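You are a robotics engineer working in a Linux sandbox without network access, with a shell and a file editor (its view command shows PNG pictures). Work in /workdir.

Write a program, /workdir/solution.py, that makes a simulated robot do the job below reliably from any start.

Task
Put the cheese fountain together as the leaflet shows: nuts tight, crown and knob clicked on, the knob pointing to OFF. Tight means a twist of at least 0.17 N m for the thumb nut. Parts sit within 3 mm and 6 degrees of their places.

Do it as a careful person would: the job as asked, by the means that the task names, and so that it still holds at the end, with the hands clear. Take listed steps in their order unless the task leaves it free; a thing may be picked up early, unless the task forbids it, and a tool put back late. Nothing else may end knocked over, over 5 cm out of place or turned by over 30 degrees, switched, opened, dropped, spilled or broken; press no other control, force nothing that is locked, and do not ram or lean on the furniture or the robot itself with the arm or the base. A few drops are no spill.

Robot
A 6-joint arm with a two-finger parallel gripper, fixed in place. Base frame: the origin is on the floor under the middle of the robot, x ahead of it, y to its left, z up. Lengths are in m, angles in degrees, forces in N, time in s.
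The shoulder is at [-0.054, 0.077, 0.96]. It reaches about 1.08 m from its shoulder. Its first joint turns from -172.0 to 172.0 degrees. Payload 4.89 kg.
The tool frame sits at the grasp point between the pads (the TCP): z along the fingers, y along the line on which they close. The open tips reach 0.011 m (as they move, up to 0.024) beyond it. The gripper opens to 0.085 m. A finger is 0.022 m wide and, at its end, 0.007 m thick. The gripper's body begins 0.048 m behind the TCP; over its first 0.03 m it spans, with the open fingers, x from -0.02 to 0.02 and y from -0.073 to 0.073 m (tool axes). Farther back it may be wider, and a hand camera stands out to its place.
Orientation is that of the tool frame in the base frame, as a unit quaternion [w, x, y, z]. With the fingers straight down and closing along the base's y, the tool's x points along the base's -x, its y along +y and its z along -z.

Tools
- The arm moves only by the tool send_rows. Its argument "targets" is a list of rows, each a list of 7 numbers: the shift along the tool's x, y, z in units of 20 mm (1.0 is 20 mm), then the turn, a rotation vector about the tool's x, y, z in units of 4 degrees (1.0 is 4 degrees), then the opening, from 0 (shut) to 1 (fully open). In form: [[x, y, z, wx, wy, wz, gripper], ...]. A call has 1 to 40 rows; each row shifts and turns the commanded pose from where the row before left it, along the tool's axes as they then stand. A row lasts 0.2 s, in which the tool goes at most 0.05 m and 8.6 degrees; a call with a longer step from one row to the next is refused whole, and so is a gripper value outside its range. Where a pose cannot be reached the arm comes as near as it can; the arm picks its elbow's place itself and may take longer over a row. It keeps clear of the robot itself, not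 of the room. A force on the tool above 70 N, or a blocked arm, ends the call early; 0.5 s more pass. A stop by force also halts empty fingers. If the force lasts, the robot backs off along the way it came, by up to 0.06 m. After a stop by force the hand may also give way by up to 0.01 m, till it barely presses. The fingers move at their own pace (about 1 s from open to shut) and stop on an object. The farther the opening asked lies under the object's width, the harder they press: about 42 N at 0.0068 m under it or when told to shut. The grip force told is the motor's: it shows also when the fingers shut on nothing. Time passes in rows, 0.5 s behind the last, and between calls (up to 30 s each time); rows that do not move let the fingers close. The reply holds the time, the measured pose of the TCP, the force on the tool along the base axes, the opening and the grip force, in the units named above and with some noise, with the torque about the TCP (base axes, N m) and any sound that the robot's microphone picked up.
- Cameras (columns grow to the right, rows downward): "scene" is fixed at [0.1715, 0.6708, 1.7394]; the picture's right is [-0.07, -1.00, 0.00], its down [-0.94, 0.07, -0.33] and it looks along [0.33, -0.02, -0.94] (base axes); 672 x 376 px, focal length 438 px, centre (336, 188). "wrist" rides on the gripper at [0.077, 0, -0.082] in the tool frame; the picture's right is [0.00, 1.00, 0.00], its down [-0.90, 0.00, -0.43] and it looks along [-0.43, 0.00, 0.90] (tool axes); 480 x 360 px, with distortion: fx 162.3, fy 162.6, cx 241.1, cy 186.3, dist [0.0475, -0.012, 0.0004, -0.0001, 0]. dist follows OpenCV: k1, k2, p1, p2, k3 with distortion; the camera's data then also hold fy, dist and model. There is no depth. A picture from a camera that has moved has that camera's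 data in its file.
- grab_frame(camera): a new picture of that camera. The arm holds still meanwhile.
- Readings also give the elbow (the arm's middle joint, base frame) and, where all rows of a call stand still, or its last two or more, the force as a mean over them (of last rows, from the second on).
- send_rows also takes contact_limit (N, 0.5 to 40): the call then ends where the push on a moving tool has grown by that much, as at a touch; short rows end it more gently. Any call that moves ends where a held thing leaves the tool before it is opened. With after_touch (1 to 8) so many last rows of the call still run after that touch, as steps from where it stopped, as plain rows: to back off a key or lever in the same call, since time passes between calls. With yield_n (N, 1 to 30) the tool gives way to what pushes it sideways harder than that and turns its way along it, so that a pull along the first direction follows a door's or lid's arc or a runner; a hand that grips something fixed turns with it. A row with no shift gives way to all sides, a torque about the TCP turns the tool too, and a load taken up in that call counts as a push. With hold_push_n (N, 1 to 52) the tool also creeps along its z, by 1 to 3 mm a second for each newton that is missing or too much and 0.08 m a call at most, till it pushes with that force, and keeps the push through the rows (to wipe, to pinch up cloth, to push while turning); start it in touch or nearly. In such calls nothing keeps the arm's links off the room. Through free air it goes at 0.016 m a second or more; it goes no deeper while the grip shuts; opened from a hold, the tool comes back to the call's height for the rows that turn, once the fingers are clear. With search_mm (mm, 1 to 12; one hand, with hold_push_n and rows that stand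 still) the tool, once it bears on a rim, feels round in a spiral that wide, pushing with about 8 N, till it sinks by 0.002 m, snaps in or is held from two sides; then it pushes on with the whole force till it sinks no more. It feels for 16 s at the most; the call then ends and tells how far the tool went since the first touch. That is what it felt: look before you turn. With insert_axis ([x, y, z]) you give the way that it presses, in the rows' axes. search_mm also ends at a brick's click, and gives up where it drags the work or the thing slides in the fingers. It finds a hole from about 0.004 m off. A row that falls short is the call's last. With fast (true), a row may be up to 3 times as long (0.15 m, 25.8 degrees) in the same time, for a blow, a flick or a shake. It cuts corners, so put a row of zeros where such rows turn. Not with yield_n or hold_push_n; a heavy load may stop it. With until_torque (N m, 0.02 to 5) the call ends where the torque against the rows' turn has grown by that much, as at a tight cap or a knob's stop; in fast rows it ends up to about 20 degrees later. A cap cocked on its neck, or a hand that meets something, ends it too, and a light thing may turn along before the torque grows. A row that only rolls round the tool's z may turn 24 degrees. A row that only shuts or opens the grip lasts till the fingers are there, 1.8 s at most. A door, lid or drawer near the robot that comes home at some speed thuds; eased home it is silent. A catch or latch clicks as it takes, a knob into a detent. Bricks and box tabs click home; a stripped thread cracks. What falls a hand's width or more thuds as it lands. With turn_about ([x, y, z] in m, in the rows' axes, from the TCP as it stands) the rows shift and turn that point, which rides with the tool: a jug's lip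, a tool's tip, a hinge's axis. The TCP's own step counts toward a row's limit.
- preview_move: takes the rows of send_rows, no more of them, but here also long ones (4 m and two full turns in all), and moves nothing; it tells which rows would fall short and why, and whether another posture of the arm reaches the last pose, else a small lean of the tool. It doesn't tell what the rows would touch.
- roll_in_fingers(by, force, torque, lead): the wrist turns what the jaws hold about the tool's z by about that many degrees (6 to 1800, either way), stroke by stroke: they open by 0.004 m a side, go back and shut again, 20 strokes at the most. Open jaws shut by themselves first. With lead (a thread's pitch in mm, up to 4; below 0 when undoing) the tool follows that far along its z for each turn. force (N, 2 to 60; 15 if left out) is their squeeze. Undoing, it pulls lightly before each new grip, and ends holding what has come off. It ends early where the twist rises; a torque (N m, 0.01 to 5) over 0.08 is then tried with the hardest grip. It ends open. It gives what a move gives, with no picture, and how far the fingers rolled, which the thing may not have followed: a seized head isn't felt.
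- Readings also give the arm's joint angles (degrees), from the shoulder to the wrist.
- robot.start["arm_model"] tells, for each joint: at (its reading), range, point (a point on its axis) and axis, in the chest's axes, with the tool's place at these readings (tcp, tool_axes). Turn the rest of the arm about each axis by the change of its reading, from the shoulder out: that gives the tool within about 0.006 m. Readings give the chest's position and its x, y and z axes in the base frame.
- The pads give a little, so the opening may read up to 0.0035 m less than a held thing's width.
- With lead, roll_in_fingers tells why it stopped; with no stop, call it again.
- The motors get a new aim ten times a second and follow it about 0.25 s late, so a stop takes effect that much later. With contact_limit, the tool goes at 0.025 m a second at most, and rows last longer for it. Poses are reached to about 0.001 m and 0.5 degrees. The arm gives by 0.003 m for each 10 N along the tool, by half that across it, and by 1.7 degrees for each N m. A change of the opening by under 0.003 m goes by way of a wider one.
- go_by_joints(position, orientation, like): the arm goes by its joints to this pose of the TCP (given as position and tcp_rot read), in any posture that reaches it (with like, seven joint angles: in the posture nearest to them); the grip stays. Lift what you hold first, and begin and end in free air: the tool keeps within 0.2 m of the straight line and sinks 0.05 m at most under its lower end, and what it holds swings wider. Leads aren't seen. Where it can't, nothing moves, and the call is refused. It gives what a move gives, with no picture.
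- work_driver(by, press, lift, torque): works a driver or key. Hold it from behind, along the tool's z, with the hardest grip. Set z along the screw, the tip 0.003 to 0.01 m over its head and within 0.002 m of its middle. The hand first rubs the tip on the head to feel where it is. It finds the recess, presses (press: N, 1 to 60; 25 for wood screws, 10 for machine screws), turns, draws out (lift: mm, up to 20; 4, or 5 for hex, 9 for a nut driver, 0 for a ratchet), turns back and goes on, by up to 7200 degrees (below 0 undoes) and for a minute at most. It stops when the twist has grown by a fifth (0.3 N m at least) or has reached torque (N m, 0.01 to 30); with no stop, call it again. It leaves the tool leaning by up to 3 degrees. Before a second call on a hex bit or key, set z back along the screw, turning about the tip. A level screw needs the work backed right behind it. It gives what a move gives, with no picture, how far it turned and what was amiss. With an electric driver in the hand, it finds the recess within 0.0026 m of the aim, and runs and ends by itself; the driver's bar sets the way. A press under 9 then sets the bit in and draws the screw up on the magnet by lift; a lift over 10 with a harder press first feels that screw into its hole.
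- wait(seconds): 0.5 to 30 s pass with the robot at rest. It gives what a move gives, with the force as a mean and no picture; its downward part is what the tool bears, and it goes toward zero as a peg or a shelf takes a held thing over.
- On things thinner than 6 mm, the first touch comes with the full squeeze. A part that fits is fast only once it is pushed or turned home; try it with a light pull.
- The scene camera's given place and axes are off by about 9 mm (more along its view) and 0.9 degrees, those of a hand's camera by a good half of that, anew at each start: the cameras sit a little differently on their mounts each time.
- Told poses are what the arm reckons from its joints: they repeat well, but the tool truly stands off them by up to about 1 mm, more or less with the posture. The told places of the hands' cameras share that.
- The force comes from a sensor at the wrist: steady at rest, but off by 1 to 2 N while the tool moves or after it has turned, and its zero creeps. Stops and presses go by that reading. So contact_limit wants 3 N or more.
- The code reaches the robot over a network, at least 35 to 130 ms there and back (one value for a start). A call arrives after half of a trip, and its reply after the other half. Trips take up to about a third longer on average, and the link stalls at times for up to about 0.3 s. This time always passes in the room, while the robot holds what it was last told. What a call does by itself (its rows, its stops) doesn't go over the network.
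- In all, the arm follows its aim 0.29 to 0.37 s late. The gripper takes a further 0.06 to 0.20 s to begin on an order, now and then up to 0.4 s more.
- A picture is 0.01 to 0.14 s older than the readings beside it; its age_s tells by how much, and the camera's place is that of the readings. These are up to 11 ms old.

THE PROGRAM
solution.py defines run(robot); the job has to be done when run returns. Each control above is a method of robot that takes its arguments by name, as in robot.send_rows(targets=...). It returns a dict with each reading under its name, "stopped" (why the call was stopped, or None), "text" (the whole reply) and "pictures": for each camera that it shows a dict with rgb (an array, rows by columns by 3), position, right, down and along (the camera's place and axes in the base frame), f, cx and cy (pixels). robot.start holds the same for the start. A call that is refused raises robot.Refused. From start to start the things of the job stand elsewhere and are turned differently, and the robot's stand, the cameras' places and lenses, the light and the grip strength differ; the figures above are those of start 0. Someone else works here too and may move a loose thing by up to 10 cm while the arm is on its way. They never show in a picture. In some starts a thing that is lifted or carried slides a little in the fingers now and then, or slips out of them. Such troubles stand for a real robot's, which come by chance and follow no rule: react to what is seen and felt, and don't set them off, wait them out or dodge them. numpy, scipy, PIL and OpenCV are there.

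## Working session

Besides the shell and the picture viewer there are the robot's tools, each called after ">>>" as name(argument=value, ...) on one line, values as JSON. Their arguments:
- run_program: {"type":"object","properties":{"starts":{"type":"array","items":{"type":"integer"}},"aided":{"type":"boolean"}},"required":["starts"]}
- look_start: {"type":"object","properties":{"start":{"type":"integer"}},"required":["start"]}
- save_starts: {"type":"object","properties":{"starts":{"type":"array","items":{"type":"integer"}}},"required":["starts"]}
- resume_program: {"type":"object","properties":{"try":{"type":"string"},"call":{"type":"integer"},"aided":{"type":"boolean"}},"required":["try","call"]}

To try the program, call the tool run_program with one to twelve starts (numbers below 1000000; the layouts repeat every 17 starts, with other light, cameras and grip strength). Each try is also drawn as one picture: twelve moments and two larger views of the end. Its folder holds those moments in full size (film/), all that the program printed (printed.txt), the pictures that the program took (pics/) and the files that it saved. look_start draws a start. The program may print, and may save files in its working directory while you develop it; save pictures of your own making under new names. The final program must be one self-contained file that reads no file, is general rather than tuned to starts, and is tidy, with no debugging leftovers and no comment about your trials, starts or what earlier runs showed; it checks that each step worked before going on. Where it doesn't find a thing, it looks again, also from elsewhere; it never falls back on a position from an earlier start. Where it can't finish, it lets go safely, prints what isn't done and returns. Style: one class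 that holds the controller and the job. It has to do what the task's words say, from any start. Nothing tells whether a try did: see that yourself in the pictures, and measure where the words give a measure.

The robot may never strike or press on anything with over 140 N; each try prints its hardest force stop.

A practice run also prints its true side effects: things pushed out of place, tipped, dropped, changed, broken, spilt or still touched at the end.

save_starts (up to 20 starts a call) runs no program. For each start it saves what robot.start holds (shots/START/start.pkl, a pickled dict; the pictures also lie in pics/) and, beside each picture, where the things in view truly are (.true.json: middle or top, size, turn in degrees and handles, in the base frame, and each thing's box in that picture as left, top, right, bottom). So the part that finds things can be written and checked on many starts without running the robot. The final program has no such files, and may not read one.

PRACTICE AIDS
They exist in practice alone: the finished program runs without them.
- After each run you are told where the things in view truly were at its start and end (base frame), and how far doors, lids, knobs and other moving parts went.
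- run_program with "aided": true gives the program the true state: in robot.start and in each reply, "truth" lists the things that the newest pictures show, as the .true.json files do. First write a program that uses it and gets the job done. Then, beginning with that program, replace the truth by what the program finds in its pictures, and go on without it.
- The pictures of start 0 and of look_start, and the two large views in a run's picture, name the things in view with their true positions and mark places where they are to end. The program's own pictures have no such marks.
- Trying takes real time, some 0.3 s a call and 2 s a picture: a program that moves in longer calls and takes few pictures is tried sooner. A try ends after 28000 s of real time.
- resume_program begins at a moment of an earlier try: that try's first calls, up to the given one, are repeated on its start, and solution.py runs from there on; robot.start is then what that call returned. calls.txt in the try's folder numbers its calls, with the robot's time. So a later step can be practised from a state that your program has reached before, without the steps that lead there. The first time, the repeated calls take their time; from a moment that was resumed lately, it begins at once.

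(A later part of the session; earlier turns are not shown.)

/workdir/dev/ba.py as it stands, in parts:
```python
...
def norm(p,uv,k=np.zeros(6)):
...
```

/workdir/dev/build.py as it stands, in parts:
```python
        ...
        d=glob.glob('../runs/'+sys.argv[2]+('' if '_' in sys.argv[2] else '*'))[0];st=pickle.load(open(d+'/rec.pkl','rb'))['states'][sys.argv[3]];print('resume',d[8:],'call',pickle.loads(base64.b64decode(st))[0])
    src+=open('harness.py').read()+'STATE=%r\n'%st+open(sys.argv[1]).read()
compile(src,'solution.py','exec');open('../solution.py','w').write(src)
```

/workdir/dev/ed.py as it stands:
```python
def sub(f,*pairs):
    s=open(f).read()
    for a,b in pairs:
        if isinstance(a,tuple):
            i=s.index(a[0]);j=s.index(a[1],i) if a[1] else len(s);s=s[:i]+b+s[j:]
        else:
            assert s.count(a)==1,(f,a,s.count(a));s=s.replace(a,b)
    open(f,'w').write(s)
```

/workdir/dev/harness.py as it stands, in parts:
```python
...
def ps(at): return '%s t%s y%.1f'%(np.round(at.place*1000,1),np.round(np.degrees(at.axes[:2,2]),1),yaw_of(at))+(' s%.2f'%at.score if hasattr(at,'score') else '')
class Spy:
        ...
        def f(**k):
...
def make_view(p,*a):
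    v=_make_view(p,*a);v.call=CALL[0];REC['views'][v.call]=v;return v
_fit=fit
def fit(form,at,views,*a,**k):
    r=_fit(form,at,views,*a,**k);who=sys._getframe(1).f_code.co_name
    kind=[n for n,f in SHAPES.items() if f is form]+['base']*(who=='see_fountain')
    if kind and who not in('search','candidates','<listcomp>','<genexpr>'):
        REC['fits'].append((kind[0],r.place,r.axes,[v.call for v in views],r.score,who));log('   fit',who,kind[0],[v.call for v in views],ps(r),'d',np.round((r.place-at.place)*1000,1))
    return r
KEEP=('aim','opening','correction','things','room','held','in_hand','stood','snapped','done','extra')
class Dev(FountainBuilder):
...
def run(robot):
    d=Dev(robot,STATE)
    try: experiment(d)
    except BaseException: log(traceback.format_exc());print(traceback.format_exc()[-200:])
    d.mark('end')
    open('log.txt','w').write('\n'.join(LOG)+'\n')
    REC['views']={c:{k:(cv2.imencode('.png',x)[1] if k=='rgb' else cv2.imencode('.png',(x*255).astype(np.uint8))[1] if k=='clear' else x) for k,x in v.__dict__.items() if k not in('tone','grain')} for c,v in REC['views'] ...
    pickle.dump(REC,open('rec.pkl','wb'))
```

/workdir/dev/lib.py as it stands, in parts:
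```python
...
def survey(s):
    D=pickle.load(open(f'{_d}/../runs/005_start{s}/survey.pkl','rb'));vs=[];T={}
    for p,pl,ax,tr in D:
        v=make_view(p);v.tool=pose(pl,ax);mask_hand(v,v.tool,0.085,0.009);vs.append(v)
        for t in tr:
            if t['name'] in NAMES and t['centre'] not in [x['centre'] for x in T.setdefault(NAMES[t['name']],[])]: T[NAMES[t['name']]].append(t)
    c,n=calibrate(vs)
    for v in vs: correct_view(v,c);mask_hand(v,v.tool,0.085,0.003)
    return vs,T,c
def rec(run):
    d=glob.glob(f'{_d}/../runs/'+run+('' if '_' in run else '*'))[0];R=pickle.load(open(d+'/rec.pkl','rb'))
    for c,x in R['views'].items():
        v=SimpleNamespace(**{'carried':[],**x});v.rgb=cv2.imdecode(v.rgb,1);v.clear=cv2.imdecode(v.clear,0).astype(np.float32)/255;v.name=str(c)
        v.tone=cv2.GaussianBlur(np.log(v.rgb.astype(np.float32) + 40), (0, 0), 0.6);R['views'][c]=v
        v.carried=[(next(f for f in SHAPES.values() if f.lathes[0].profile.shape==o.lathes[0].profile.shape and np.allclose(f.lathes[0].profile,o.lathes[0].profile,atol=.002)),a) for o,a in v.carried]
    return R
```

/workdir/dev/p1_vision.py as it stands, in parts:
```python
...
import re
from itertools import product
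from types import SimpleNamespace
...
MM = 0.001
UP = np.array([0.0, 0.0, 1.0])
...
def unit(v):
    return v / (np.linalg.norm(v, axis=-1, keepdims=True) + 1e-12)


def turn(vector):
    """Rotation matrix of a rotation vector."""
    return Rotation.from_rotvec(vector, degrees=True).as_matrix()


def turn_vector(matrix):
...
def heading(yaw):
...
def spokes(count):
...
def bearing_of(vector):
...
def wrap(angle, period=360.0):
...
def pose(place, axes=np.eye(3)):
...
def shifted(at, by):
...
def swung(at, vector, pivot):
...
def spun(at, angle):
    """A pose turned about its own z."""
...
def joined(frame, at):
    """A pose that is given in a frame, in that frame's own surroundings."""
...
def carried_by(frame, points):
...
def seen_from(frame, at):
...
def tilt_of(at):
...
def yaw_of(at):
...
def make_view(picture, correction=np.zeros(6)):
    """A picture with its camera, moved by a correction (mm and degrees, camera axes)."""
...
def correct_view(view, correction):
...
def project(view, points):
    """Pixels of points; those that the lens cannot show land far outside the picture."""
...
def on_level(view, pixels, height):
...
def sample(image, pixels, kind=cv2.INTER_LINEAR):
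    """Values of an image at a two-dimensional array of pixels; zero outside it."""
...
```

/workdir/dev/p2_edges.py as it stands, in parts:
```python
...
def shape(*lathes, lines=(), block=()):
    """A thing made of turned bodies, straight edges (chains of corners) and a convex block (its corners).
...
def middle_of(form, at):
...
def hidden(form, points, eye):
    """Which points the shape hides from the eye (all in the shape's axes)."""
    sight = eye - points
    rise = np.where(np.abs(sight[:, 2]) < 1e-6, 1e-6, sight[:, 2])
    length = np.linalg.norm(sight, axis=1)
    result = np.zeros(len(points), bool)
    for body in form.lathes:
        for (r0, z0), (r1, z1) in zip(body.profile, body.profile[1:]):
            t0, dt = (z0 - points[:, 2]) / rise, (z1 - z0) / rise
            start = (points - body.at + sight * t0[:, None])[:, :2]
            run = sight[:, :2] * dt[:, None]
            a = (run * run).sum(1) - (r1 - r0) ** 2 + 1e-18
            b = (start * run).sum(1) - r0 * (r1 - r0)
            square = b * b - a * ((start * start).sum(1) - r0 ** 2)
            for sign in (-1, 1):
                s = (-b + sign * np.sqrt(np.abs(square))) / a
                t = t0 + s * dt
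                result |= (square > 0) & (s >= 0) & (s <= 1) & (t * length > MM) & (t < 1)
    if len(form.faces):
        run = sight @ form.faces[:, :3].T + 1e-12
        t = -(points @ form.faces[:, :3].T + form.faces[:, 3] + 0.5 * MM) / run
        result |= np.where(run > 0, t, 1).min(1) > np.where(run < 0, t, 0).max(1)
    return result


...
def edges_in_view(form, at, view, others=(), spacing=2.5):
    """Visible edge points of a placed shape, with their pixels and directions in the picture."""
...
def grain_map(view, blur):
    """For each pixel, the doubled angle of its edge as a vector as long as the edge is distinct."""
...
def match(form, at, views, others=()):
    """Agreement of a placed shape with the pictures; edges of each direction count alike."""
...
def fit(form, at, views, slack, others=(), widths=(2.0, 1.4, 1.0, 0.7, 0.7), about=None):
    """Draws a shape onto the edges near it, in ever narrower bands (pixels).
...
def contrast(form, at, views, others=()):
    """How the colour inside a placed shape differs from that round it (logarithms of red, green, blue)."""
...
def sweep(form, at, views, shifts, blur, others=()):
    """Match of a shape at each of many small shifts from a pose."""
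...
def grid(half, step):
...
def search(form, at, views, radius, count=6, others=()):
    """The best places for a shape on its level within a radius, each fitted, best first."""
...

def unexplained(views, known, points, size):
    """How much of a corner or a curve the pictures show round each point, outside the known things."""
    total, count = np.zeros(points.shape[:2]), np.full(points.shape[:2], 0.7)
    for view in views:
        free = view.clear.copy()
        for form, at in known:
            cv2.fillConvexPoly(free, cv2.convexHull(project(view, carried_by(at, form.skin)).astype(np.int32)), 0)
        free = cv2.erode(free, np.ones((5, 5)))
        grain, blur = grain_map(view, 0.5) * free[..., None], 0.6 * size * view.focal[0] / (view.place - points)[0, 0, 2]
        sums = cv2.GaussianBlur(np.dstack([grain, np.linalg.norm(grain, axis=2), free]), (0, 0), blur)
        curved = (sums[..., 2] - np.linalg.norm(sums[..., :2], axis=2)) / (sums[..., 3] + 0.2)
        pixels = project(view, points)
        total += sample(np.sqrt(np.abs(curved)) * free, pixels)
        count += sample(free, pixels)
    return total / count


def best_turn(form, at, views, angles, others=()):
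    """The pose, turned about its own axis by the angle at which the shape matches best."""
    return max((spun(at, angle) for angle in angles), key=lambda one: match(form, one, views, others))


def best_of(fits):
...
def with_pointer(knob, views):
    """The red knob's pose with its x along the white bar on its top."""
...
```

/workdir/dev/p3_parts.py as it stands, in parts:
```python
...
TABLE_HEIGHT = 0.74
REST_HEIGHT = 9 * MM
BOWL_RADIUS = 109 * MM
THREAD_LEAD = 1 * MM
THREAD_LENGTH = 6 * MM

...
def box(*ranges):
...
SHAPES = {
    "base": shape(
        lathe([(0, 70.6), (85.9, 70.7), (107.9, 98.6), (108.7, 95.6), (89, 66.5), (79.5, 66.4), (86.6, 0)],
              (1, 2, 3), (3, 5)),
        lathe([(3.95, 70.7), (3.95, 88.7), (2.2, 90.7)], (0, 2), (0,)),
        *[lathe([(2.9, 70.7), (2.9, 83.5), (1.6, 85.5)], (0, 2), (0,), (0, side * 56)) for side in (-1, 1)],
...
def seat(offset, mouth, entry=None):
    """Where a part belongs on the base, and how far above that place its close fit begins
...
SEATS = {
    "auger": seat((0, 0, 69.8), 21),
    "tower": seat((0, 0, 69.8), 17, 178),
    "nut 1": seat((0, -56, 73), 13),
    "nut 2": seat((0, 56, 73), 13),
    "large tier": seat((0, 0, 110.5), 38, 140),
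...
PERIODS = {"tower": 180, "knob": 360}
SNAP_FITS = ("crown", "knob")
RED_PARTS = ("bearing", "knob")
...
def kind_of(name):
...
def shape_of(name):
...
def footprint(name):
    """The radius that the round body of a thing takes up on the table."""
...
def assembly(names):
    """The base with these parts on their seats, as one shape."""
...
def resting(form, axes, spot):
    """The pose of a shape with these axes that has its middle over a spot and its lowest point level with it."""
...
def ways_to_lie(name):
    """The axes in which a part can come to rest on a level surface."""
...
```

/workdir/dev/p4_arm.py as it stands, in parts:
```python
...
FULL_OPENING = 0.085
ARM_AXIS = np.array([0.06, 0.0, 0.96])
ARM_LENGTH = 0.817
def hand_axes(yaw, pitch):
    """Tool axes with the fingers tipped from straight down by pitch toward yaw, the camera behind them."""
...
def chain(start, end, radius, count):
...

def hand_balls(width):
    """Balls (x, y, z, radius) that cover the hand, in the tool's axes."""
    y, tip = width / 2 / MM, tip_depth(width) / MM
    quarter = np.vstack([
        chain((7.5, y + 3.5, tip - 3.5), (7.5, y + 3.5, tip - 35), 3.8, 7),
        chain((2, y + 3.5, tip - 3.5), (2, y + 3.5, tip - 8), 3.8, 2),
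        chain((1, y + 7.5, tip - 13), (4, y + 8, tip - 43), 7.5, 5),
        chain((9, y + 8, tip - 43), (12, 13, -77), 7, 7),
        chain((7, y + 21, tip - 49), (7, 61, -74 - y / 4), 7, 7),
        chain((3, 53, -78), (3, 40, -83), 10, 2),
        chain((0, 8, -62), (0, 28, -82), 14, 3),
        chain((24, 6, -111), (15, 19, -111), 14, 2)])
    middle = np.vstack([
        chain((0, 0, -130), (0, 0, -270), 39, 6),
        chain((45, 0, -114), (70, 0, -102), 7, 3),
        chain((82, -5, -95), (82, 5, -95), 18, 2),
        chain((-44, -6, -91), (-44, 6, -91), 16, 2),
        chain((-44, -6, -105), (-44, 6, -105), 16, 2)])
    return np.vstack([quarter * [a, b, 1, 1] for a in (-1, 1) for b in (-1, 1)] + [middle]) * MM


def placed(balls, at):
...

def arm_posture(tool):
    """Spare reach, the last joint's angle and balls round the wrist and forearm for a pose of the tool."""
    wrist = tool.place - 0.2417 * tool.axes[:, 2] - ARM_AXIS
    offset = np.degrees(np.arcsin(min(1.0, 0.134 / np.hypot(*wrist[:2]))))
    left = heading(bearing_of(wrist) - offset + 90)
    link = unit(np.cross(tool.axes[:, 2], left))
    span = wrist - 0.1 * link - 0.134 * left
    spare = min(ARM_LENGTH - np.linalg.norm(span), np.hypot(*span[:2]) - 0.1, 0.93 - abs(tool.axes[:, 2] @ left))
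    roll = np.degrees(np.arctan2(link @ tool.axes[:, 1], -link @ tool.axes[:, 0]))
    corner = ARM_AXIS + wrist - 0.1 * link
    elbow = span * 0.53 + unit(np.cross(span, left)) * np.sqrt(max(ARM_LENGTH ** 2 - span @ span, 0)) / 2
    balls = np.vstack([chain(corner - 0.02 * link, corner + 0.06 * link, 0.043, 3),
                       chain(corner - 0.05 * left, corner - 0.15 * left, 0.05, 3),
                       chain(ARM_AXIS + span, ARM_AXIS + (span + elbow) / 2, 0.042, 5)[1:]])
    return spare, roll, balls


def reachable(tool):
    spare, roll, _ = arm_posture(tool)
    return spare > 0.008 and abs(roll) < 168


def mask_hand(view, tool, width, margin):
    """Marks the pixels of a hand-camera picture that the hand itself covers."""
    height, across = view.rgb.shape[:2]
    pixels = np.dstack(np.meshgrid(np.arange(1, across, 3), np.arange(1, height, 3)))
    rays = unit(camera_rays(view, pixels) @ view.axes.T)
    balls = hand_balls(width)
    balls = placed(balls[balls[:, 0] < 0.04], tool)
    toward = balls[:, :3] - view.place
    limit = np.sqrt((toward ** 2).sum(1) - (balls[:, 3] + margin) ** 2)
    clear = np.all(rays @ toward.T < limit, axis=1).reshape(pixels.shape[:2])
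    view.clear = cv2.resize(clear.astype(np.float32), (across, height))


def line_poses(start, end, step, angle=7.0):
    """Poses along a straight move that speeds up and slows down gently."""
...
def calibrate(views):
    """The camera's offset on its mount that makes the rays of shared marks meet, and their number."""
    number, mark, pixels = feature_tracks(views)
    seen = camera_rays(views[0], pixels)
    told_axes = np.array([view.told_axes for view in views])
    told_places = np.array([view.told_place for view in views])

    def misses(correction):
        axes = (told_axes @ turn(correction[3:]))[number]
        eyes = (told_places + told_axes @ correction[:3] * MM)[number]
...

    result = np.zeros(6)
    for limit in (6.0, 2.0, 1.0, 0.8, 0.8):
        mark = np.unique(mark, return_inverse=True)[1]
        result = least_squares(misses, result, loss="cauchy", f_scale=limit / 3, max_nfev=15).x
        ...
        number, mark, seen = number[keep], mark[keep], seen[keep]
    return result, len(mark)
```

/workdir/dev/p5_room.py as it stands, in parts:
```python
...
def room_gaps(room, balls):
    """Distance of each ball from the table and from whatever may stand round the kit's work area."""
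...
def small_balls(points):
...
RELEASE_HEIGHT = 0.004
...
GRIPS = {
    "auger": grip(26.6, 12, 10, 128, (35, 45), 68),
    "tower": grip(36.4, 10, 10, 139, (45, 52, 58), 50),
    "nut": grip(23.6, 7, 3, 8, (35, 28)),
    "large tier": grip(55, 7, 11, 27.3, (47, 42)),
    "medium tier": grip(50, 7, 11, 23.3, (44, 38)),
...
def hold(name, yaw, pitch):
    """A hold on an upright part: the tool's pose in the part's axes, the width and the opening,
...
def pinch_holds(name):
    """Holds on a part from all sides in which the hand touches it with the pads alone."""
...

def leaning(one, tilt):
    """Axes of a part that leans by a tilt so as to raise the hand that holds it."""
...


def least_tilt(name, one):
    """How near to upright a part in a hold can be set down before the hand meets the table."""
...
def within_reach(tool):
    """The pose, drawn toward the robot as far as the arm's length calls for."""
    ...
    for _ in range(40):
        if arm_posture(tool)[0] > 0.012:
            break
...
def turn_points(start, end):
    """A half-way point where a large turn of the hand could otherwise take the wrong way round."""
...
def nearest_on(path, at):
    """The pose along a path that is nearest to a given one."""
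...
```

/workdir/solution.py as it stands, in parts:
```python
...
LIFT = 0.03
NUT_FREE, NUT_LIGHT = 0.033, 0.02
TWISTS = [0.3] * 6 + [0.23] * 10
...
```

```bash
cd /workdir/dev; python3 - <<'E'
from ed import sub
sub('p4_arm.py',(("def arm_posture","def mask_hand"),'''def arm_posture(tool):
    """For a pose of the tool: spare reach, the last joint's angle, and how the wrist's links lie."""
    wrist = tool.place - 0.2417 * tool.axes[:, 2] - ARM_AXIS
    offset = np.degrees(np.arcsin(min(1.0, 0.134 / np.hypot(*wrist[:2]))))
    left = heading(bearing_of(wrist) - offset + 90)
    link = unit(np.cross(tool.axes[:, 2], left))
    span = wrist - 0.1 * link - 0.134 * left
    return SimpleNamespace(spare=ARM_LENGTH - np.linalg.norm(span), span=span, left=left, link=link,
                           roll=np.degrees(np.arctan2(link @ tool.axes[:, 1], -link @ tool.axes[:, 0])))


def arm_balls(tool):
    """Balls that cover the wrist and the near half of the forearm."""
    arm = arm_posture(tool)
    end = ARM_AXIS + arm.span
    corner = end + 0.134 * arm.left
    bend = np.sqrt(max(ARM_LENGTH ** 2 - arm.span @ arm.span, 0)) / 2
    elbow = ARM_AXIS + 0.53 * arm.span + bend * unit(np.cross(arm.span, arm.left))
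    return np.vstack([chain(corner - 0.02 * arm.link, corner + 0.06 * arm.link, 0.043, 3),
                      chain(corner - 0.05 * arm.left, corner - 0.15 * arm.left, 0.05, 3),
                      chain(end, (end + elbow) / 2, 0.042, 5)])


def reachable(tool, margin=1.0):
    arm = arm_posture(tool)
    return arm.spare > 0.008 * margin and abs(arm.roll) < 172 - 4 * margin and abs(tool.axes[:, 2] @ arm.left) < 0.94


'''))
sub('p5_room.py',("arm_posture(tool)[0]","arm_posture(tool).spare"))
E
cat > p6_job.py <<'E'


# ---------------------------------------------------------------- the job

# Places of the tool against the base, with yaw and pitch; the last two serve the calibration alone.
SURVEY = [(-0.12, 0, 0.34, 0, 5), (-0.10, -0.18, 0.29, 0, 10), (-0.02, -0.18, 0.28, 0, 40),
          (-0.10, -0.20, 0.27, -80, 5), (-0.12, 0.08, 0.25, -50, 20), (-0.06, 0.14, 0.25, 0, 40),
          (-0.16, 0.16, 0.27, 30, 10), (-0.10, -0.10, 0.27, 90, 5), (-0.16, 0, 0.25, 150, 0)]
LOOSE_THINGS = ["auger", "tower", "bearing", "knob", "small tier", "medium tier", "large tier", "nut 1", "nut 2",
                "crown", "cup 1", "cup 2", "cup 3", "cup 4"]
LEAST_SCORE = {"tower": 0.28, "auger": 0.22, "auger on its rest": 0.5}
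ATTEMPTS = 8
APPROACH = 0.015
LIFT = 0.03
NUT_FREE, NUT_LIGHT = 0.033, 0.02
TWISTS = [0.3] * 6 + [0.23] * 10


class FountainBuilder:
    """Drives the arm and does the job. A step that cannot go on raises RuntimeError."""

    def __init__(self, robot):
        self.robot = robot
        self.snapped = False
        self.take(robot.start)
        self.aim = self.tool
        self.opening = FULL_OPENING
        self.correction = np.zeros(6)
        self.things = {}
        self.room = None
        self.held = None
        self.hold = None
        self.in_hand = None
        self.stood = None
        self.done = []

    # ------------------------------------------------------------ moving

    def take(self, reply):
        w, *xyz = reply["tcp_rot"]
        self.reply = reply
        self.tool = pose(reply["position"], Rotation.from_quat([*xyz, w]).as_matrix())
        self.width = min(max(reply["grip_width"], 0.0), FULL_OPENING)
        for sound in re.findall("snap|click|pop", reply.get("heard") or ""):
            self.snapped = sound != "pop"

    def send(self, poses, openings=None, **options):
        """Runs the tool through poses and tells whether it got to the last of them.

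        The controller takes steps in tenths of a millimetre, so the aim is summed from rounded steps.
        """
        goals = list(zip(poses, openings or [self.opening] * len(poses)))
        for first in range(0, len(goals), 40):
            path, rows = [self.aim], []
            for goal, self.opening in goals[first:first + 40]:
                step = seen_from(path[-1], goal)
                shift, swing = step.place.round(4), turn_vector(step.axes).round(1)
                path.append(joined(path[-1], pose(shift, turn(swing))))
                rows.append(np.r_[shift / 0.02, swing / 4, self.opening / FULL_OPENING].tolist())
            self.take(self.robot.send_rows(targets=rows, **options))
            if self.reply["stopped"]:
                on_line = "row's line" in self.reply["stopped"]
                self.aim = nearest_on(path, self.tool) if on_line else self.tool
            else:
                self.aim = path[-1]
            if self.held and (self.width < self.hold.width / 2 - 0.002 or "left the tool" in self.reply["text"]):
                self.held = None
                raise RuntimeError("it slipped out of the fingers")
            if self.reply["stopped"]:
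                return False
        return True

    def slide(self, goal, step=0.01, **options):
        return self.send(line_poses(self.aim, goal, step) + [goal], **options)

    def set_opening(self, *openings):
        self.send([self.aim] * len(openings), [min(opening, FULL_OPENING) for opening in openings])

    def balls(self):
        balls = hand_balls(self.width)
        if self.held:
            balls = np.vstack([balls, small_balls(carried_by(self.in_hand, shape_of(self.held).skin))])
        return balls

    def others(self, *skip):
        """Shapes and poses of the things that are known."""
        return [(shape_of(name), at) for name, at in self.things.items() if name not in skip]

    def gaps(self, balls, *skip):
        return np.min([gaps(form, at, balls) for form, at in self.others(*skip)], 0)

    def clearance(self, tools, balls, name=None):
        """For each pose, the least distance to anything of the arm and of balls that ride with the tool.

        At a named part, which is left out, the fingers may go beyond the work area.
        """
        balls = np.vstack([part for tool in tools for part in (placed(balls, tool), arm_balls(tool))])
        walls = room_gaps(self.room, balls)
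        if name:
            walls = np.where(balls[:, 3] > 0.008, walls, balls[:, 2] - balls[:, 3] - self.room.place[2] + MM)
        return np.minimum(self.gaps(balls, name), walls).reshape(len(tools), -1).min(1)

    def route(self, goal, balls):
        """Way points of the lowest free way to a pose."""
        start, best = self.aim, None
        at_ends = self.clearance([start, goal], balls) - 0.002
        for level in [0.0, *np.arange(min(start.place[2], goal.place[2]) + 0.02, 1.3, 0.02)]:
            up, over = (within_reach(shifted(end, (level - end.place[2]) * UP)) if level > end.place[2] else end
                        for end in (start, goal))
            points = [start, up, *turn_points(up, over), over, goal]
            points = [b for a, b in zip([None] + points, points) if a is not b]
            path = [at for a, b in zip(points, points[1:]) for at in line_poses(a, b, 0.015, 6)]
            if all(reachable(at, 0.25) for at in path):
                away = np.array([[np.linalg.norm((at.place - end.place)[:2]) for end in (start, goal)] for at in path])
                need, room = np.minimum((at_ends + 0.1 * away).min(1), 0.02), self.clearance(path, balls)
                lack = (need - room).max()
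                if lack <= 0:
                    return points
                if np.all(room > np.minimum(need, 0.003)) and (best is None or lack < best[0] - MM):
                    best = lack, points
        if best is None:
            raise RuntimeError("there is no free way for the hand")
        return best[1]

    def travel(self, goal, opening=None):
        """Takes the hand to a pose by a free way; the fingers go to the opening as it arrives."""
        points = self.route(goal, self.balls())
        path = [at for a, b in zip(points, points[1:]) for at in line_poses(a, b, 0.045, 7.5)] + [goal]
        openings = [self.opening] * (len(path) - 2) + [opening or self.opening] * 2
        if not self.send(path, openings):
            raise RuntimeError(f"the hand was stopped on its way ({self.reply['stopped']})")

    def carry(self, goal):
        """Takes a held part to the fountain, low over the table while there is room, where a fall does least harm."""
        start, balls, last = self.aim, self.balls(), None
        level = pose([*goal.place[:2], start.place[2]], goal.axes)
        points = [start, *turn_points(start, level), level]
        for at in [at for a, b in zip(points, points[1:]) for at in line_poses(a, b, 0.015, 6)]:
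            skin = carried_by(joined(at, self.in_hand), shape_of(self.held).skin) - self.things["base"].place
            column = [shifted(at, up * UP) for up in (0.03, 0.06, 0.09, 0.12)]
            if np.hypot(*skin[:, :2].T).min() < BOWL_RADIUS + 0.03 or self.clearance(column, balls).min() < 0.015:
                break
            if reachable(at) and self.clearance([at], balls) > 0.02:
                last = at
        if last and np.linalg.norm(last.place - start.place) > 0.02:
            self.travel(last)
        self.travel(goal)

    # ------------------------------------------------------------ finding things

    def look(self, margin=0.003):
        view = make_view(self.robot.grab_frame(camera="wrist")["pictures"]["wrist"], self.correction)
        view.tool = self.tool
        mask_hand(view, self.tool, self.width, margin)
        if self.held:
            view.carried = [(shape_of(self.held), self.part())]
        return view

    def find_base(self):
        view = make_view(self.robot.grab_frame(camera="scene")["pictures"]["scene"])
        bowl = shape(SHAPES["base"].lathes[0])
        place = search(bowl, pose(on_level(view, view.centre, TABLE_HEIGHT)[0]), [view], 0.45, 3)[0].place
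        return best_turn(SHAPES["base"], pose(place), [view], range(0, 360, 2))

    def lookouts(self):
        return [joined(self.room, pose(place, hand_axes(yaw, pitch))) for *place, yaw, pitch in SURVEY]

    def survey(self):
        """Calibrates the hand camera and finds the base and all that stands round it."""
        self.room = self.find_base()
        self.slide(pose([*self.aim.place[:2], 1.1], self.aim.axes), 0.04)
        views = []
        for at in self.lookouts():
            self.slide(at, 0.045)
            views.append(self.look(0.009))
        self.correction = calibrate(views)
        for view in views:
            correct_view(view, self.correction)
            mask_hand(view, view.tool, self.width, 0.003)
        base = search(SHAPES["base"], self.room, views, 0.05, 2)[0]
        base = best_turn(SHAPES["base"], base, views, range(-10, 11, 2))
        self.room = self.things["base"] = fit(SHAPES["base"], base, views, (5, 5, 5, 0, 0, 3))
        self.find_leaflets(views[:7])
        self.find_upright(LOOSE_THINGS, views[:7])

    def look_round(self, attempt):
        """Finds the fountain and all loose parts anew, at each attempt from slightly other places."""
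        views = []
        for at in self.lookouts()[:7]:
            self.travel(shifted(at, 0.02 * heading(137 * attempt)), FULL_OPENING)
            views.append(self.look())
        self.see_fountain(views, 0.12)
        loose = [name for name in SEATS if name not in self.done]
        for name in loose:
            if name in self.things and not self.confirm(name, views):
                del self.things[name]
        if "auger" not in self.things:
            self.find_upright(["auger"], views)
        for name in loose:
            if name not in self.things:
                self.find_stray(name, views)

    def find_leaflets(self, views):
        """Finds the boards that stand behind this kit and the next one."""
        form = SHAPES["leaflet"]
        for name, left in (("leaflet 1", 0.05), ("leaflet 2", -0.52)):
            at = joined(self.room, pose([0.17, left, 0]))
            at = best_of(search(form, spun(at, yaw), views, 0.11, 1, self.others())[0] for yaw in range(-12, 13, 3))
            at = fit(form, at, views, (5, 5, 0, 0, 0, 2), self.others())
            if at.score > 0.2:
                self.things[name] = at

    def find_upright(self, names, views):
        """Searches the table for things that stand upright, apart from those known."""
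        middle = carried_by(self.room, np.array([-0.04, -0.03, 0]))
        for kind in dict.fromkeys(map(kind_of, names)):
            looks, level = ("auger on its rest", REST_HEIGHT) if kind == "auger" else (kind, 0)
            form, others, found = SHAPES[looks], self.others("rest"), []
            for at in search(shape(form.lathes[0]), pose(middle + level * UP), views, 0.38, 12, others[:1]):
                if kind == "tower":
                    at = best_turn(form, at, views, range(0, 180, 3), others)
                found.append(fit(form, at, views, (3, 3, 0, 0, 0, 3 * (kind == "tower")), others))
            wanted = [name for name in names if kind_of(name) == kind]
            for at in sorted(found, key=lambda one: -one.score):
                if wanted and self.is_vacant(kind, at) and looks_right(looks, at, views):
                    self.things[wanted.pop(0)] = with_spin(kind, at, views)
                    if kind == "auger":
                        self.things["rest"] = shifted(at, -REST_HEIGHT * UP)

    def is_vacant(self, kind, at):
        return all(np.linalg.norm((at.place - other.place)[:2]) > footprint(name) + footprint(kind) - 0.005
                   for name, other in self.things.items()
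                   if shape_of(name).lathes and (name, kind) != ("rest", "auger"))

    def find_stray(self, name, views):
        """Finds a part however it lies, on the table, in the bowl or over its seat, and checks that from near by."""
        form, others = shape_of(name), self.others()
        spots = unexplained_spots(views, others, self.room, form.size)
        if form.size < 0.03:
            spots += [carried_by(self.things["base"], 0.055 * spoke + BOWL_FLOOR * UP) for spoke in spokes(6)]
        guesses = [lying_near(name, spot, views, others) for spot in spots] + [self.over_seat(name, views)]
        for guess in sorted(guesses, key=lambda one: -one.score)[:3]:
            if guess.score > 0.6 * LEAST_SCORE.get(name, 0.36):
                near = self.look_closely(name, guess)
                spot = np.r_[middle_of(form, guess)[:2], carried_by(guess, form.skin)[:, 2].min()]
                at = best_of([lying_near(name, spot, near, others), settled(name, guess, near, others)])
                if looks_right(kind_of(name), at, near):
                    self.things[name] = with_spin(name, at, near)
                    return

    def over_seat(self, name, views):
        """The best match for a part that has come to rest on its way down to its seat."""
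        form, others = shape_of(name), self.others()
        poses = [shifted(self.seat_of(name), up * UP) for up in np.arange(0, SEATS[name].entry + 0.004, 0.002)]
        return settled(name, max(poses, key=lambda at: match(form, at, views, others)), views, others)

    def look_closely(self, name, at):
        """Pictures of a part from three sides, as near as there is room for."""
        self.things[name], views = at, []
        middle, balls = middle_of(shape_of(name), at), hand_balls(FULL_OPENING)
        try:
            for yaw in bearing_of(middle - ARM_AXIS) + np.array([-110, 0, 100]):
                tools = [pose(middle + (up + shape_of(name).size) * UP - 0.015 * heading(yaw), hand_axes(yaw, 8))
                         for up in np.arange(0.04, 0.3, 0.02)]
                free = [tool for tool, room in zip(tools, self.clearance(tools, balls)) if room > 0.03 and reachable(tool)]
                if free:
                    self.travel(free[0])
                    views.append(self.look())
        finally:
            del self.things[name]
        return views

    def confirm(self, name, views):
        """Measures a loose part anew and tells whether it is still there."""
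        at, looks, others = self.things[name], kind_of(name), self.others(name)
        if name == "auger" and "rest" in self.things and np.linalg.norm(at.place - self.things["rest"].place) < 0.015:
            looks, others = "auger on its rest", self.others(name, "rest")
        lean = 2 * (tilt_of(at) > UPRIGHT)
        slack = (3, 3, 0.3 + lean, lean, lean, 3 * (name == "tower"))
        at = fit(SHAPES[looks], at, views, slack, others)
        seen = at.score > min(0.27, 0.75 * LEAST_SCORE.get(looks, 0.36))
        if seen:
            self.things[name] = with_spin(name, at, views)
        return seen

    # ------------------------------------------------------------ measuring

    def see_held(self, view):
        """Measures how the part sits in the fingers, and whether it has slid or swung in them."""
        form, first, spin = shape_of(self.held), self.part(), float(len(shape_of(self.held).lines) > 0)
        about = pose(carried_by(self.tool, self.hold.pads), turn(yaw_of(self.tool) * UP))
        steady = fit(form, first, [view], (0.5, 0.3, 0.5, 0.3, 1.5, spin), about=about)
        shifts, guesses = grid(0.012, 0.0015)[:, [0, 2, 1]] @ self.tool.axes.T, []
        for angle in np.linspace(-36, 36, 13 if form.size < 0.05 else 37):
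            at = swung(first, angle * self.tool.axes[:, 1], about.place)
            scores = sweep(form, at, [view], shifts, 1.0)
            guesses.append((scores.max(), shifted(at, shifts[scores.argmax()])))
        guesses.sort(key=lambda guess: -guess[0])
        slid = best_of(fit(form, at, [view], (2, 0.3, 2, 0.3, 3, spin), about=about) for _, at in guesses[:4])
        self.in_hand = seen_from(self.tool, slid if slid.score > steady.score + 0.08 else steady)

    def see_fountain(self, views, radius=0.02):
        """Measures the base anew, with all that is on it; tells whether it was seen clearly."""
        form, old, slack = assembly(self.done), self.things["base"], (1.5, 1.5, 0.1, 0, 0, 0.7)
        others = self.others("base", *self.done)
        at = fit(form, old, views, slack, others)
        if at.score < 0.4:
            guess = best_turn(form, search(form, old, views, radius, 2)[0], views, range(-10, 11, 2))
            moved = fit(form, guess, views, slack, others)
            at = moved if moved.score > max(at.score + 0.05, 0.3) else at
        if at.score > 0.25:
            self.set_base(at)
        return at.score > 0.25

    def set_base(self, at):
        self.things["base"] = at
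        self.things.update({name: self.seat_of(name) for name in self.done})

    def seat_of(self, name):
        return joined(self.things["base"], pose(SEATS[name].offset))

    def see_work(self, name, views):
        """Adds a picture and measures the held part and its seat, going by the tower for those that sit round it."""
        views.append(self.look())
        self.see_held(views[-1])
        seen = self.see_fountain(views)
        if seen and "tier" in name:
            old = self.things["tower"]
            new = fit(SHAPES["tower"], old, views, (0.5, 0.5, 0, 0, 0, 0), self.others("tower"))
            self.set_base(shifted(self.things["base"], new.place - old.place))
        return seen

    # ------------------------------------------------------------ picking up and putting down

    def part(self):
        return joined(self.tool, self.in_hand)

    def tool_at(self, at):
        """The tool's pose that puts the held part at a pose."""
        return joined(at, seen_from(self.in_hand, pose(np.zeros(3))))

    def merit(self, name, tool, one, back=None):
        """How well a pose of the tool suits a hold on a part, and the way back from it; -inf where there is no room."""
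        path = [joined(tool, pose(share * (one.back if back is None else back))) for share in np.linspace(0, 1, 4)]
        if not (reachable(path[0]) and reachable(path[-1])):
            return -np.inf
        room = self.clearance(path, np.vstack([hand_balls(one.opening), hand_balls(one.width)]), name).min() / MM
        aside = abs(wrap(yaw_of(tool) - bearing_of(tool.place - ARM_AXIS)))
        return min(room - 8, 0) + min(room - 20, 0) / 6 - (aside / 60) ** 2 if room > 2 else -np.inf

    def holds(self, name, at, rise):
        """The merit of each hold (yaw against the part, pitch) on an upright part that there is room for."""
        merits = {}
        for yaw, (rank, pitch) in product(range(0, 360, 6), enumerate(GRIPS[kind_of(name)].pitches)):
            one = hold(name, yaw, pitch)
            merits[yaw, pitch] = self.merit(name, joined(at, one), one, rise * one.axes[2]) - rank
        return {key: merit for key, merit in merits.items() if merit > -np.inf}

    def plan_grasp(self, name):
        """The best hold, if any, and by how much the part has to be turned on the table before it can go to its seat."""
        at = self.things[name]
        here = self.holds(name, at, GRIPS[kind_of(name)].rise) if tilt_of(at) < UPRIGHT else {}
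        plans = [(merit, key, 0) for key, merit in here.items()]
        if name in PERIODS and here:
            there, period = self.holds(name, self.seat_of(name), SEATS[name].entry + APPROACH), PERIODS[name]

            def onward(spin):
                return [(merit + there[turned, pitch], (yaw, pitch), 0) for (yaw, pitch), merit in here.items()
                        for turned in range((yaw - spin) % period, 360, period) if (turned, pitch) in there]

            plans, balls = onward(0), small_balls(SHAPES[name].skin)
            for spin in range(-120, 121, 12):
                after = onward(spin)
                if after and self.gaps(placed(balls, spun(at, spin)), name).min() > 0.006:
                    plans += [(merit + here[(yaw + spin) % 360, pitch] + max(after)[0] - 1, (yaw, pitch), spin)
                              for (yaw, pitch), merit in here.items() if ((yaw + spin) % 360, pitch) in here]
        if not plans:
            return None, 0
        _, key, spin = max(plans)
        return hold(name, *key), spin

    def free_spots(self, name):
        """The places on the table round the fountain that have most room."""
        spots = carried_by(self.room, np.array(box(np.arange(-0.17, 0.1, 0.02), np.arange(-0.28, 0.25, 0.02), [0])))
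        room, best = self.gaps(small_balls(spots + 0.02 * UP), name), []
        for _ in range(6):
            best.append(spots[room.argmax()])
            room[np.linalg.norm(spots - best[-1], axis=1) < 0.07] = -1
        return best

    def plan_setting_down(self, name, one, least):
        """A free place for a part in a hold, as near to upright as the hand can get it; None if there is none."""
        form, spots = shape_of(name), self.free_spots(name)
        for tilt in range(least, least + 16, 5):
            plans = []
            for spot, yaw in product(spots, range(0, 360, 20)):
                at = resting(form, turn(yaw * UP) @ leaning(one, tilt), spot + RELEASE_HEIGHT * UP)
                room = self.gaps(small_balls(carried_by(at, form.skin)), name).min()
                if room > 0.015:
                    plans.append((self.merit(name, joined(at, one), one) + 100 * min(room, 0.06), at))
            merit, at = max(plans, key=lambda plan: plan[0], default=(-np.inf, None))
            if merit > -np.inf:
                return at
        return None

    def plan_righting(self, name):
        """A hold on a part that has fallen over or is hemmed in, and where to set it down."""
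        at, plans = self.things[name], []
        level = bearing_of(at.axes[2])
        for pinch in pinch_holds(name):
            least, balls = least_tilt(name, pinch), hand_balls(pinch.opening)
            for yaw in range(0, 360, 12) if least < max(tilt_of(at) - 45, 1) else ():
                one = turned_hold(pinch, level + yaw)
                tool = joined(at, one)
                if tilt_of(tool) > 110 and (placed(balls, tool)[:, 2] - balls[:, 3]).min() > self.room.place[2]:
                    awkward = least / 3 + abs(one.pads[0]) / 0.007 + ((180 - tilt_of(tool)) / 40) ** 2
                    plans.append((self.merit(name, tool, one) - awkward - ((180 - tilt_of(one)) / 60) ** 2, least, one))
        for merit, least, one in sorted(plans, key=lambda plan: -plan[0])[:25]:
            goal = self.plan_setting_down(name, one, least) if merit > -np.inf else None
            if goal:
                return one, goal
        raise RuntimeError("the hand has no room to take it")

    def fetch(self, name):
        """Picks a part up in a hold that also suits its seat, setting it down anew first where that is needed."""
        for attempt in range(5):
            if name not in self.things:
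                raise RuntimeError("it is nowhere to be seen")
            one, spin = self.plan_grasp(name)
            if one:
                self.pick(name, one)
                if not spin:
                    return
                self.put_down(spun(self.stood, spin))
            else:
                one, goal = self.plan_righting(name)
                self.pick(name, one)
                self.put_down(goal)
                if tilt_of(goal) > UPRIGHT or not self.confirm(name, [self.look()]):
                    self.stand_back()
                    del self.things[name]
                    self.look_round(attempt)
        raise RuntimeError("no hold on it suits its seat")

    def pick(self, name, one):
        """Grips and lifts a part."""
        views, axes, pads = [], joined(self.things[name], one).axes, carried_by(one, one.pads)

        def goal():
            return pose(carried_by(self.things[name], pads) - axes @ one.pads, axes)

        def check():
            views.append(self.look())
            in_sight = len(edges_in_view(shape_of(name), self.things[name], views[-1], self.others(name))[0]) > 50
            if in_sight and not (self.confirm(name, views[-1:]) and self.confirm(name, views)):
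                raise RuntimeError("it is not where it was")

        self.travel(joined(goal(), pose(one.back)), one.opening)
        check()
        if not self.slide(goal(), contact_limit=4):
            short = (self.tool.place - goal().place) @ axes @ unit(one.back)
            if short > 0.003:
                raise RuntimeError("the hand met something near it")
            pads += one.axes @ unit(one.back) * (short + MM)
        check()
        if np.linalg.norm(goal().place - self.tool.place) > MM:
            self.slide(shifted(self.aim, goal().place - self.tool.place))
        self.set_opening(one.width + 0.004, 0)
        if abs(self.width - one.width) > 0.004:
            self.set_opening(one.opening)
            raise RuntimeError("the fingers missed it")
        self.held, self.hold, self.stood = name, one, self.things.pop(name)
        self.in_hand = seen_from(self.tool, self.stood)
        self.in_hand.place[1] -= carried_by(self.in_hand, pads)[1]
        self.slide(shifted(self.aim, LIFT * UP))
        self.see_held(self.look())

    def put_down(self, at):
        self.travel(self.tool_at(shifted(at, LIFT * UP)))
        self.see_held(self.look())
        if self.slide(self.tool_at(shifted(at, 0.006 * UP)), contact_limit=5):
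            self.sink(0.016)
        self.let_go()

    def let_go(self):
        """Opens the fingers and takes the hand back off the part."""
        width = self.width
        self.things[self.held], self.held = self.part(), None
        self.set_opening(width + self.hold.opening - self.hold.width)
        if self.width < width + 0.004:
            raise RuntimeError("the fingers do not come off it")
        self.slide(joined(self.aim, pose(self.hold.back)))

    # ------------------------------------------------------------ fitting

    def seat_merit(self, name, spin):
        tool = self.tool_at(spun(self.seat_of(name), spin))
        return self.merit(name, tool, self.hold, (SEATS[name].entry + APPROACH / 2) * tool.axes[2])

    def bring(self, name):
        """Carries the held part to just over the mouth of its seat."""
        where, views = SEATS[name], []
        spin = max(range(0, 360, PERIODS.get(name, 6)), key=lambda spin: self.seat_merit(name, spin))

        def over(height):
            if self.seat_merit(name, spin) == -np.inf:
                raise RuntimeError("the hand has no room at its seat")
            return self.tool_at(spun(shifted(self.seat_of(name), height * UP), spin))

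        self.carry(over(where.entry + APPROACH))
        if not self.see_work(name, views) and name != "tower":  # the tower's plate hides the bowl from up there
            raise RuntimeError("the fountain is not where it was")
        self.slide(over(where.entry + 0.005), contact_limit=5)
        if where.entry > where.mouth:
            self.slide(over(where.mouth + 0.005), contact_limit=5)
        if not self.see_work(name, views):
            raise RuntimeError("the fountain is not where it was")
        self.slide(over(where.mouth + 0.003), contact_limit=5)
        self.hold.back = GRIPS[kind_of(name)].rise * self.aim.axes[2]

    def centre_on(self, place):
        for _ in range(2):
            miss = (place - self.part().place) * [1, 1, 0]
            if np.abs(miss).max() < 0.6 * MM:
                break
            self.send([shifted(self.aim, 0.8 * np.clip(miss, -0.01, 0.01) * (np.abs(miss) > 0.6 * MM))])

    def sink(self, depth, limit=4):
        count = int(np.ceil(depth / 0.002))
        return self.send([shifted(self.aim, -depth * (k + 1) / count * UP) for k in range(count)], contact_limit=limit)

    def insert(self, name):
        """Lowers the held part onto its seat, feeling round for the way in where it catches."""
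        goal = self.seat_of(name).place + THREAD_LENGTH * UP * (kind_of(name) == "nut")
        offsets = [radius * MM * heading(yaw + yaw_of(self.tool))
                   for radius, step in ((0, 360), (1.1, 90), (2.2, 60)) for yaw in range(0, 360, step)]
        self.snapped = False
        for offset in offsets:
            self.centre_on(goal + offset)
            for push in (6, 8, 11, 14):
                before = self.part().place[2] - goal[2]
                inside = before < SEATS[name].mouth / 2
                self.sink(max(before, 0) + 0.006, push if inside else 6)
                height = self.part().place[2] - goal[2]
                if self.snapped if name in SNAP_FITS else height < 0.0025:
                    return
                if height < -0.003:
                    raise RuntimeError("it went past its seat")
                if before - height < 0.5 * MM and not inside:
                    break
                self.send([self.tool])
            self.send([shifted(self.tool, 0.002 * UP)])
            self.see_held(self.look())
            if tilt_of(self.part()) > UPRIGHT:
                break
        raise RuntimeError("it does not go onto its seat")

    def see_seated(self, name):
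        """Measures a part that has just been let go on its seat."""
        views = [self.look()]
        at = fit(shape_of(name), self.things[name], views, (1, 1, 1, 1, 1, name == "tower"), self.others(name))
        if at.score < (0.12 if name == "auger" else 0.25):
            raise RuntimeError("it is not seen on its seat")
        self.things[name] = with_spin(name, at, views)

    def is_seated(self, name):
        if name not in self.things:
            return False
        at = seen_from(self.seat_of(name), self.things[name])
        return (np.linalg.norm(at.place[:2]) < 0.003 and tilt_of(at) < 4
                and -0.004 < at.place[2] < 0.003 + THREAD_LENGTH * (kind_of(name) == "nut")
                and abs(wrap(yaw_of(at), PERIODS.get(name, 1))) < 4.5 and (self.snapped or name not in SNAP_FITS))

    # ------------------------------------------------------------ the nuts

    def round_nut(self, name, yaw):
        """The tool's pose that holds a nut on its stud, at a yaw against the base."""
        return joined(pose(self.things[name].place, self.things["base"].axes), hold(name, yaw, NUT_PITCH))

    def stroke_range(self, name):
        """The highest and the lowest yaw between which the hand can turn round a nut on its stud."""
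        balls, free = hand_balls(GRIPS["nut"].opening), []
        down = self.seat_of(name).place - self.things[name].place
        for yaw in bearing_of(-SEATS[name].offset) + np.arange(-90, 91, 3):
            tool = shifted(self.round_nut(name, yaw), down)
            if reachable(shifted(tool, 0.01 * UP)) and self.clearance([tool], balls[balls[:, 2] < 0.005], name) > 0.004:
                free.append(yaw)
        longest = max(np.split(free, np.flatnonzero(np.diff(free) > 4) + 1), key=len)
        if len(longest) < 10:
            raise RuntimeError("the hand has no room to turn it")
        return longest[-1], longest[0]

    def arc(self, name, last, step=8):
        """Poses of the hand on its way round a nut to a yaw."""
        change = wrap(last - yaw_of(seen_from(self.things["base"], self.aim)))
        count = max(1, int(np.ceil(abs(change) / step)))
        pace = np.r_[0.5, np.ones(count - 1), 0.5]
        return [self.round_nut(name, last - (1 - share) * change) for share in np.cumsum(pace) / count]

    def regrip(self, name, yaw, opening):
        path = [self.aim, *self.arc(name, yaw)]
        if not self.send(path + path[-1:] * 2, [NUT_FREE] * (len(path) + 1) + [opening]):
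            raise RuntimeError("the hand was stopped on its way round it")
        if abs(self.width - GRIPS["nut"].width) > 0.0022:
            raise RuntimeError("the fingers missed it")

    def see_nut(self, name):
        """Measures a nut on its stud; its distance from the camera is taken from the fountain, which shows it better."""
        self.set_opening(GRIPS["nut"].opening)
        views = [self.look()]
        self.see_fountain(views, 0)
        at = pose([*self.seat_of(name).place[:2], self.things[name].place[2]], turn(yaw_of(self.tool) * UP))
        at = fit(SHAPES["nut"], at, views, (0.1, 1.5, 0.7, 0, 0, 0), self.others(name))
        if at.score < 0.15:
            raise RuntimeError("it is not seen on its stud")
        self.things[name] = at

    def run_down(self, name, high, low):
        """Turns a nut down to the tower's plate, with a grip so light that the fingers slip there."""
        thread = min(self.things[name].place[2] - self.seat_of(name).place[2], THREAD_LENGTH)
        gain = (high - low) / 360 * THREAD_LEAD
        for stroke in range(int(np.ceil(thread / gain)), 0, -1):
            self.regrip(name, high, NUT_LIGHT)
            self.send(self.arc(name, low), until_torque=TWISTS[0])
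            self.things[name] = shifted(self.things[name], -gain * UP)
            if stroke % 3 == 1:
                self.see_nut(name)

    def draw_tight(self, name, high, low):
        """Turns a nut on in slow, firm strokes; tells whether two in a row ended at the twist asked for."""
        stops = 0
        for twist in TWISTS:
            self.regrip(name, min(high, low + 54), 0)
            self.send(self.arc(name, low, 4), until_torque=twist)
            stops = stops + 1 if "torque" in (self.reply["stopped"] or "") else 0
            self.see_nut(name)
            if stops == 2:
                return True
        return False

    def screw_down(self, name):
        high, low = self.stroke_range(name)
        one = hold(name, 0, NUT_PITCH)
        merit, entry = max((self.merit(name, self.round_nut(name, yaw), one, 0.025 * one.axes[2]), yaw)
                           for yaw in np.arange(low, high, 6))
        if merit == -np.inf:
            raise RuntimeError("the hand has no room to get at it")
        self.travel(shifted(self.round_nut(name, entry), 0.025 * UP), one.opening)
        self.see_nut(name)
        if not self.slide(self.round_nut(name, entry), contact_limit=4):
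            raise RuntimeError("the hand met something near it")
        self.run_down(name, high, low)
        tight = self.draw_tight(name, high, low)
        self.send(self.arc(name, entry))
        self.slide(shifted(self.aim, 0.025 * UP))
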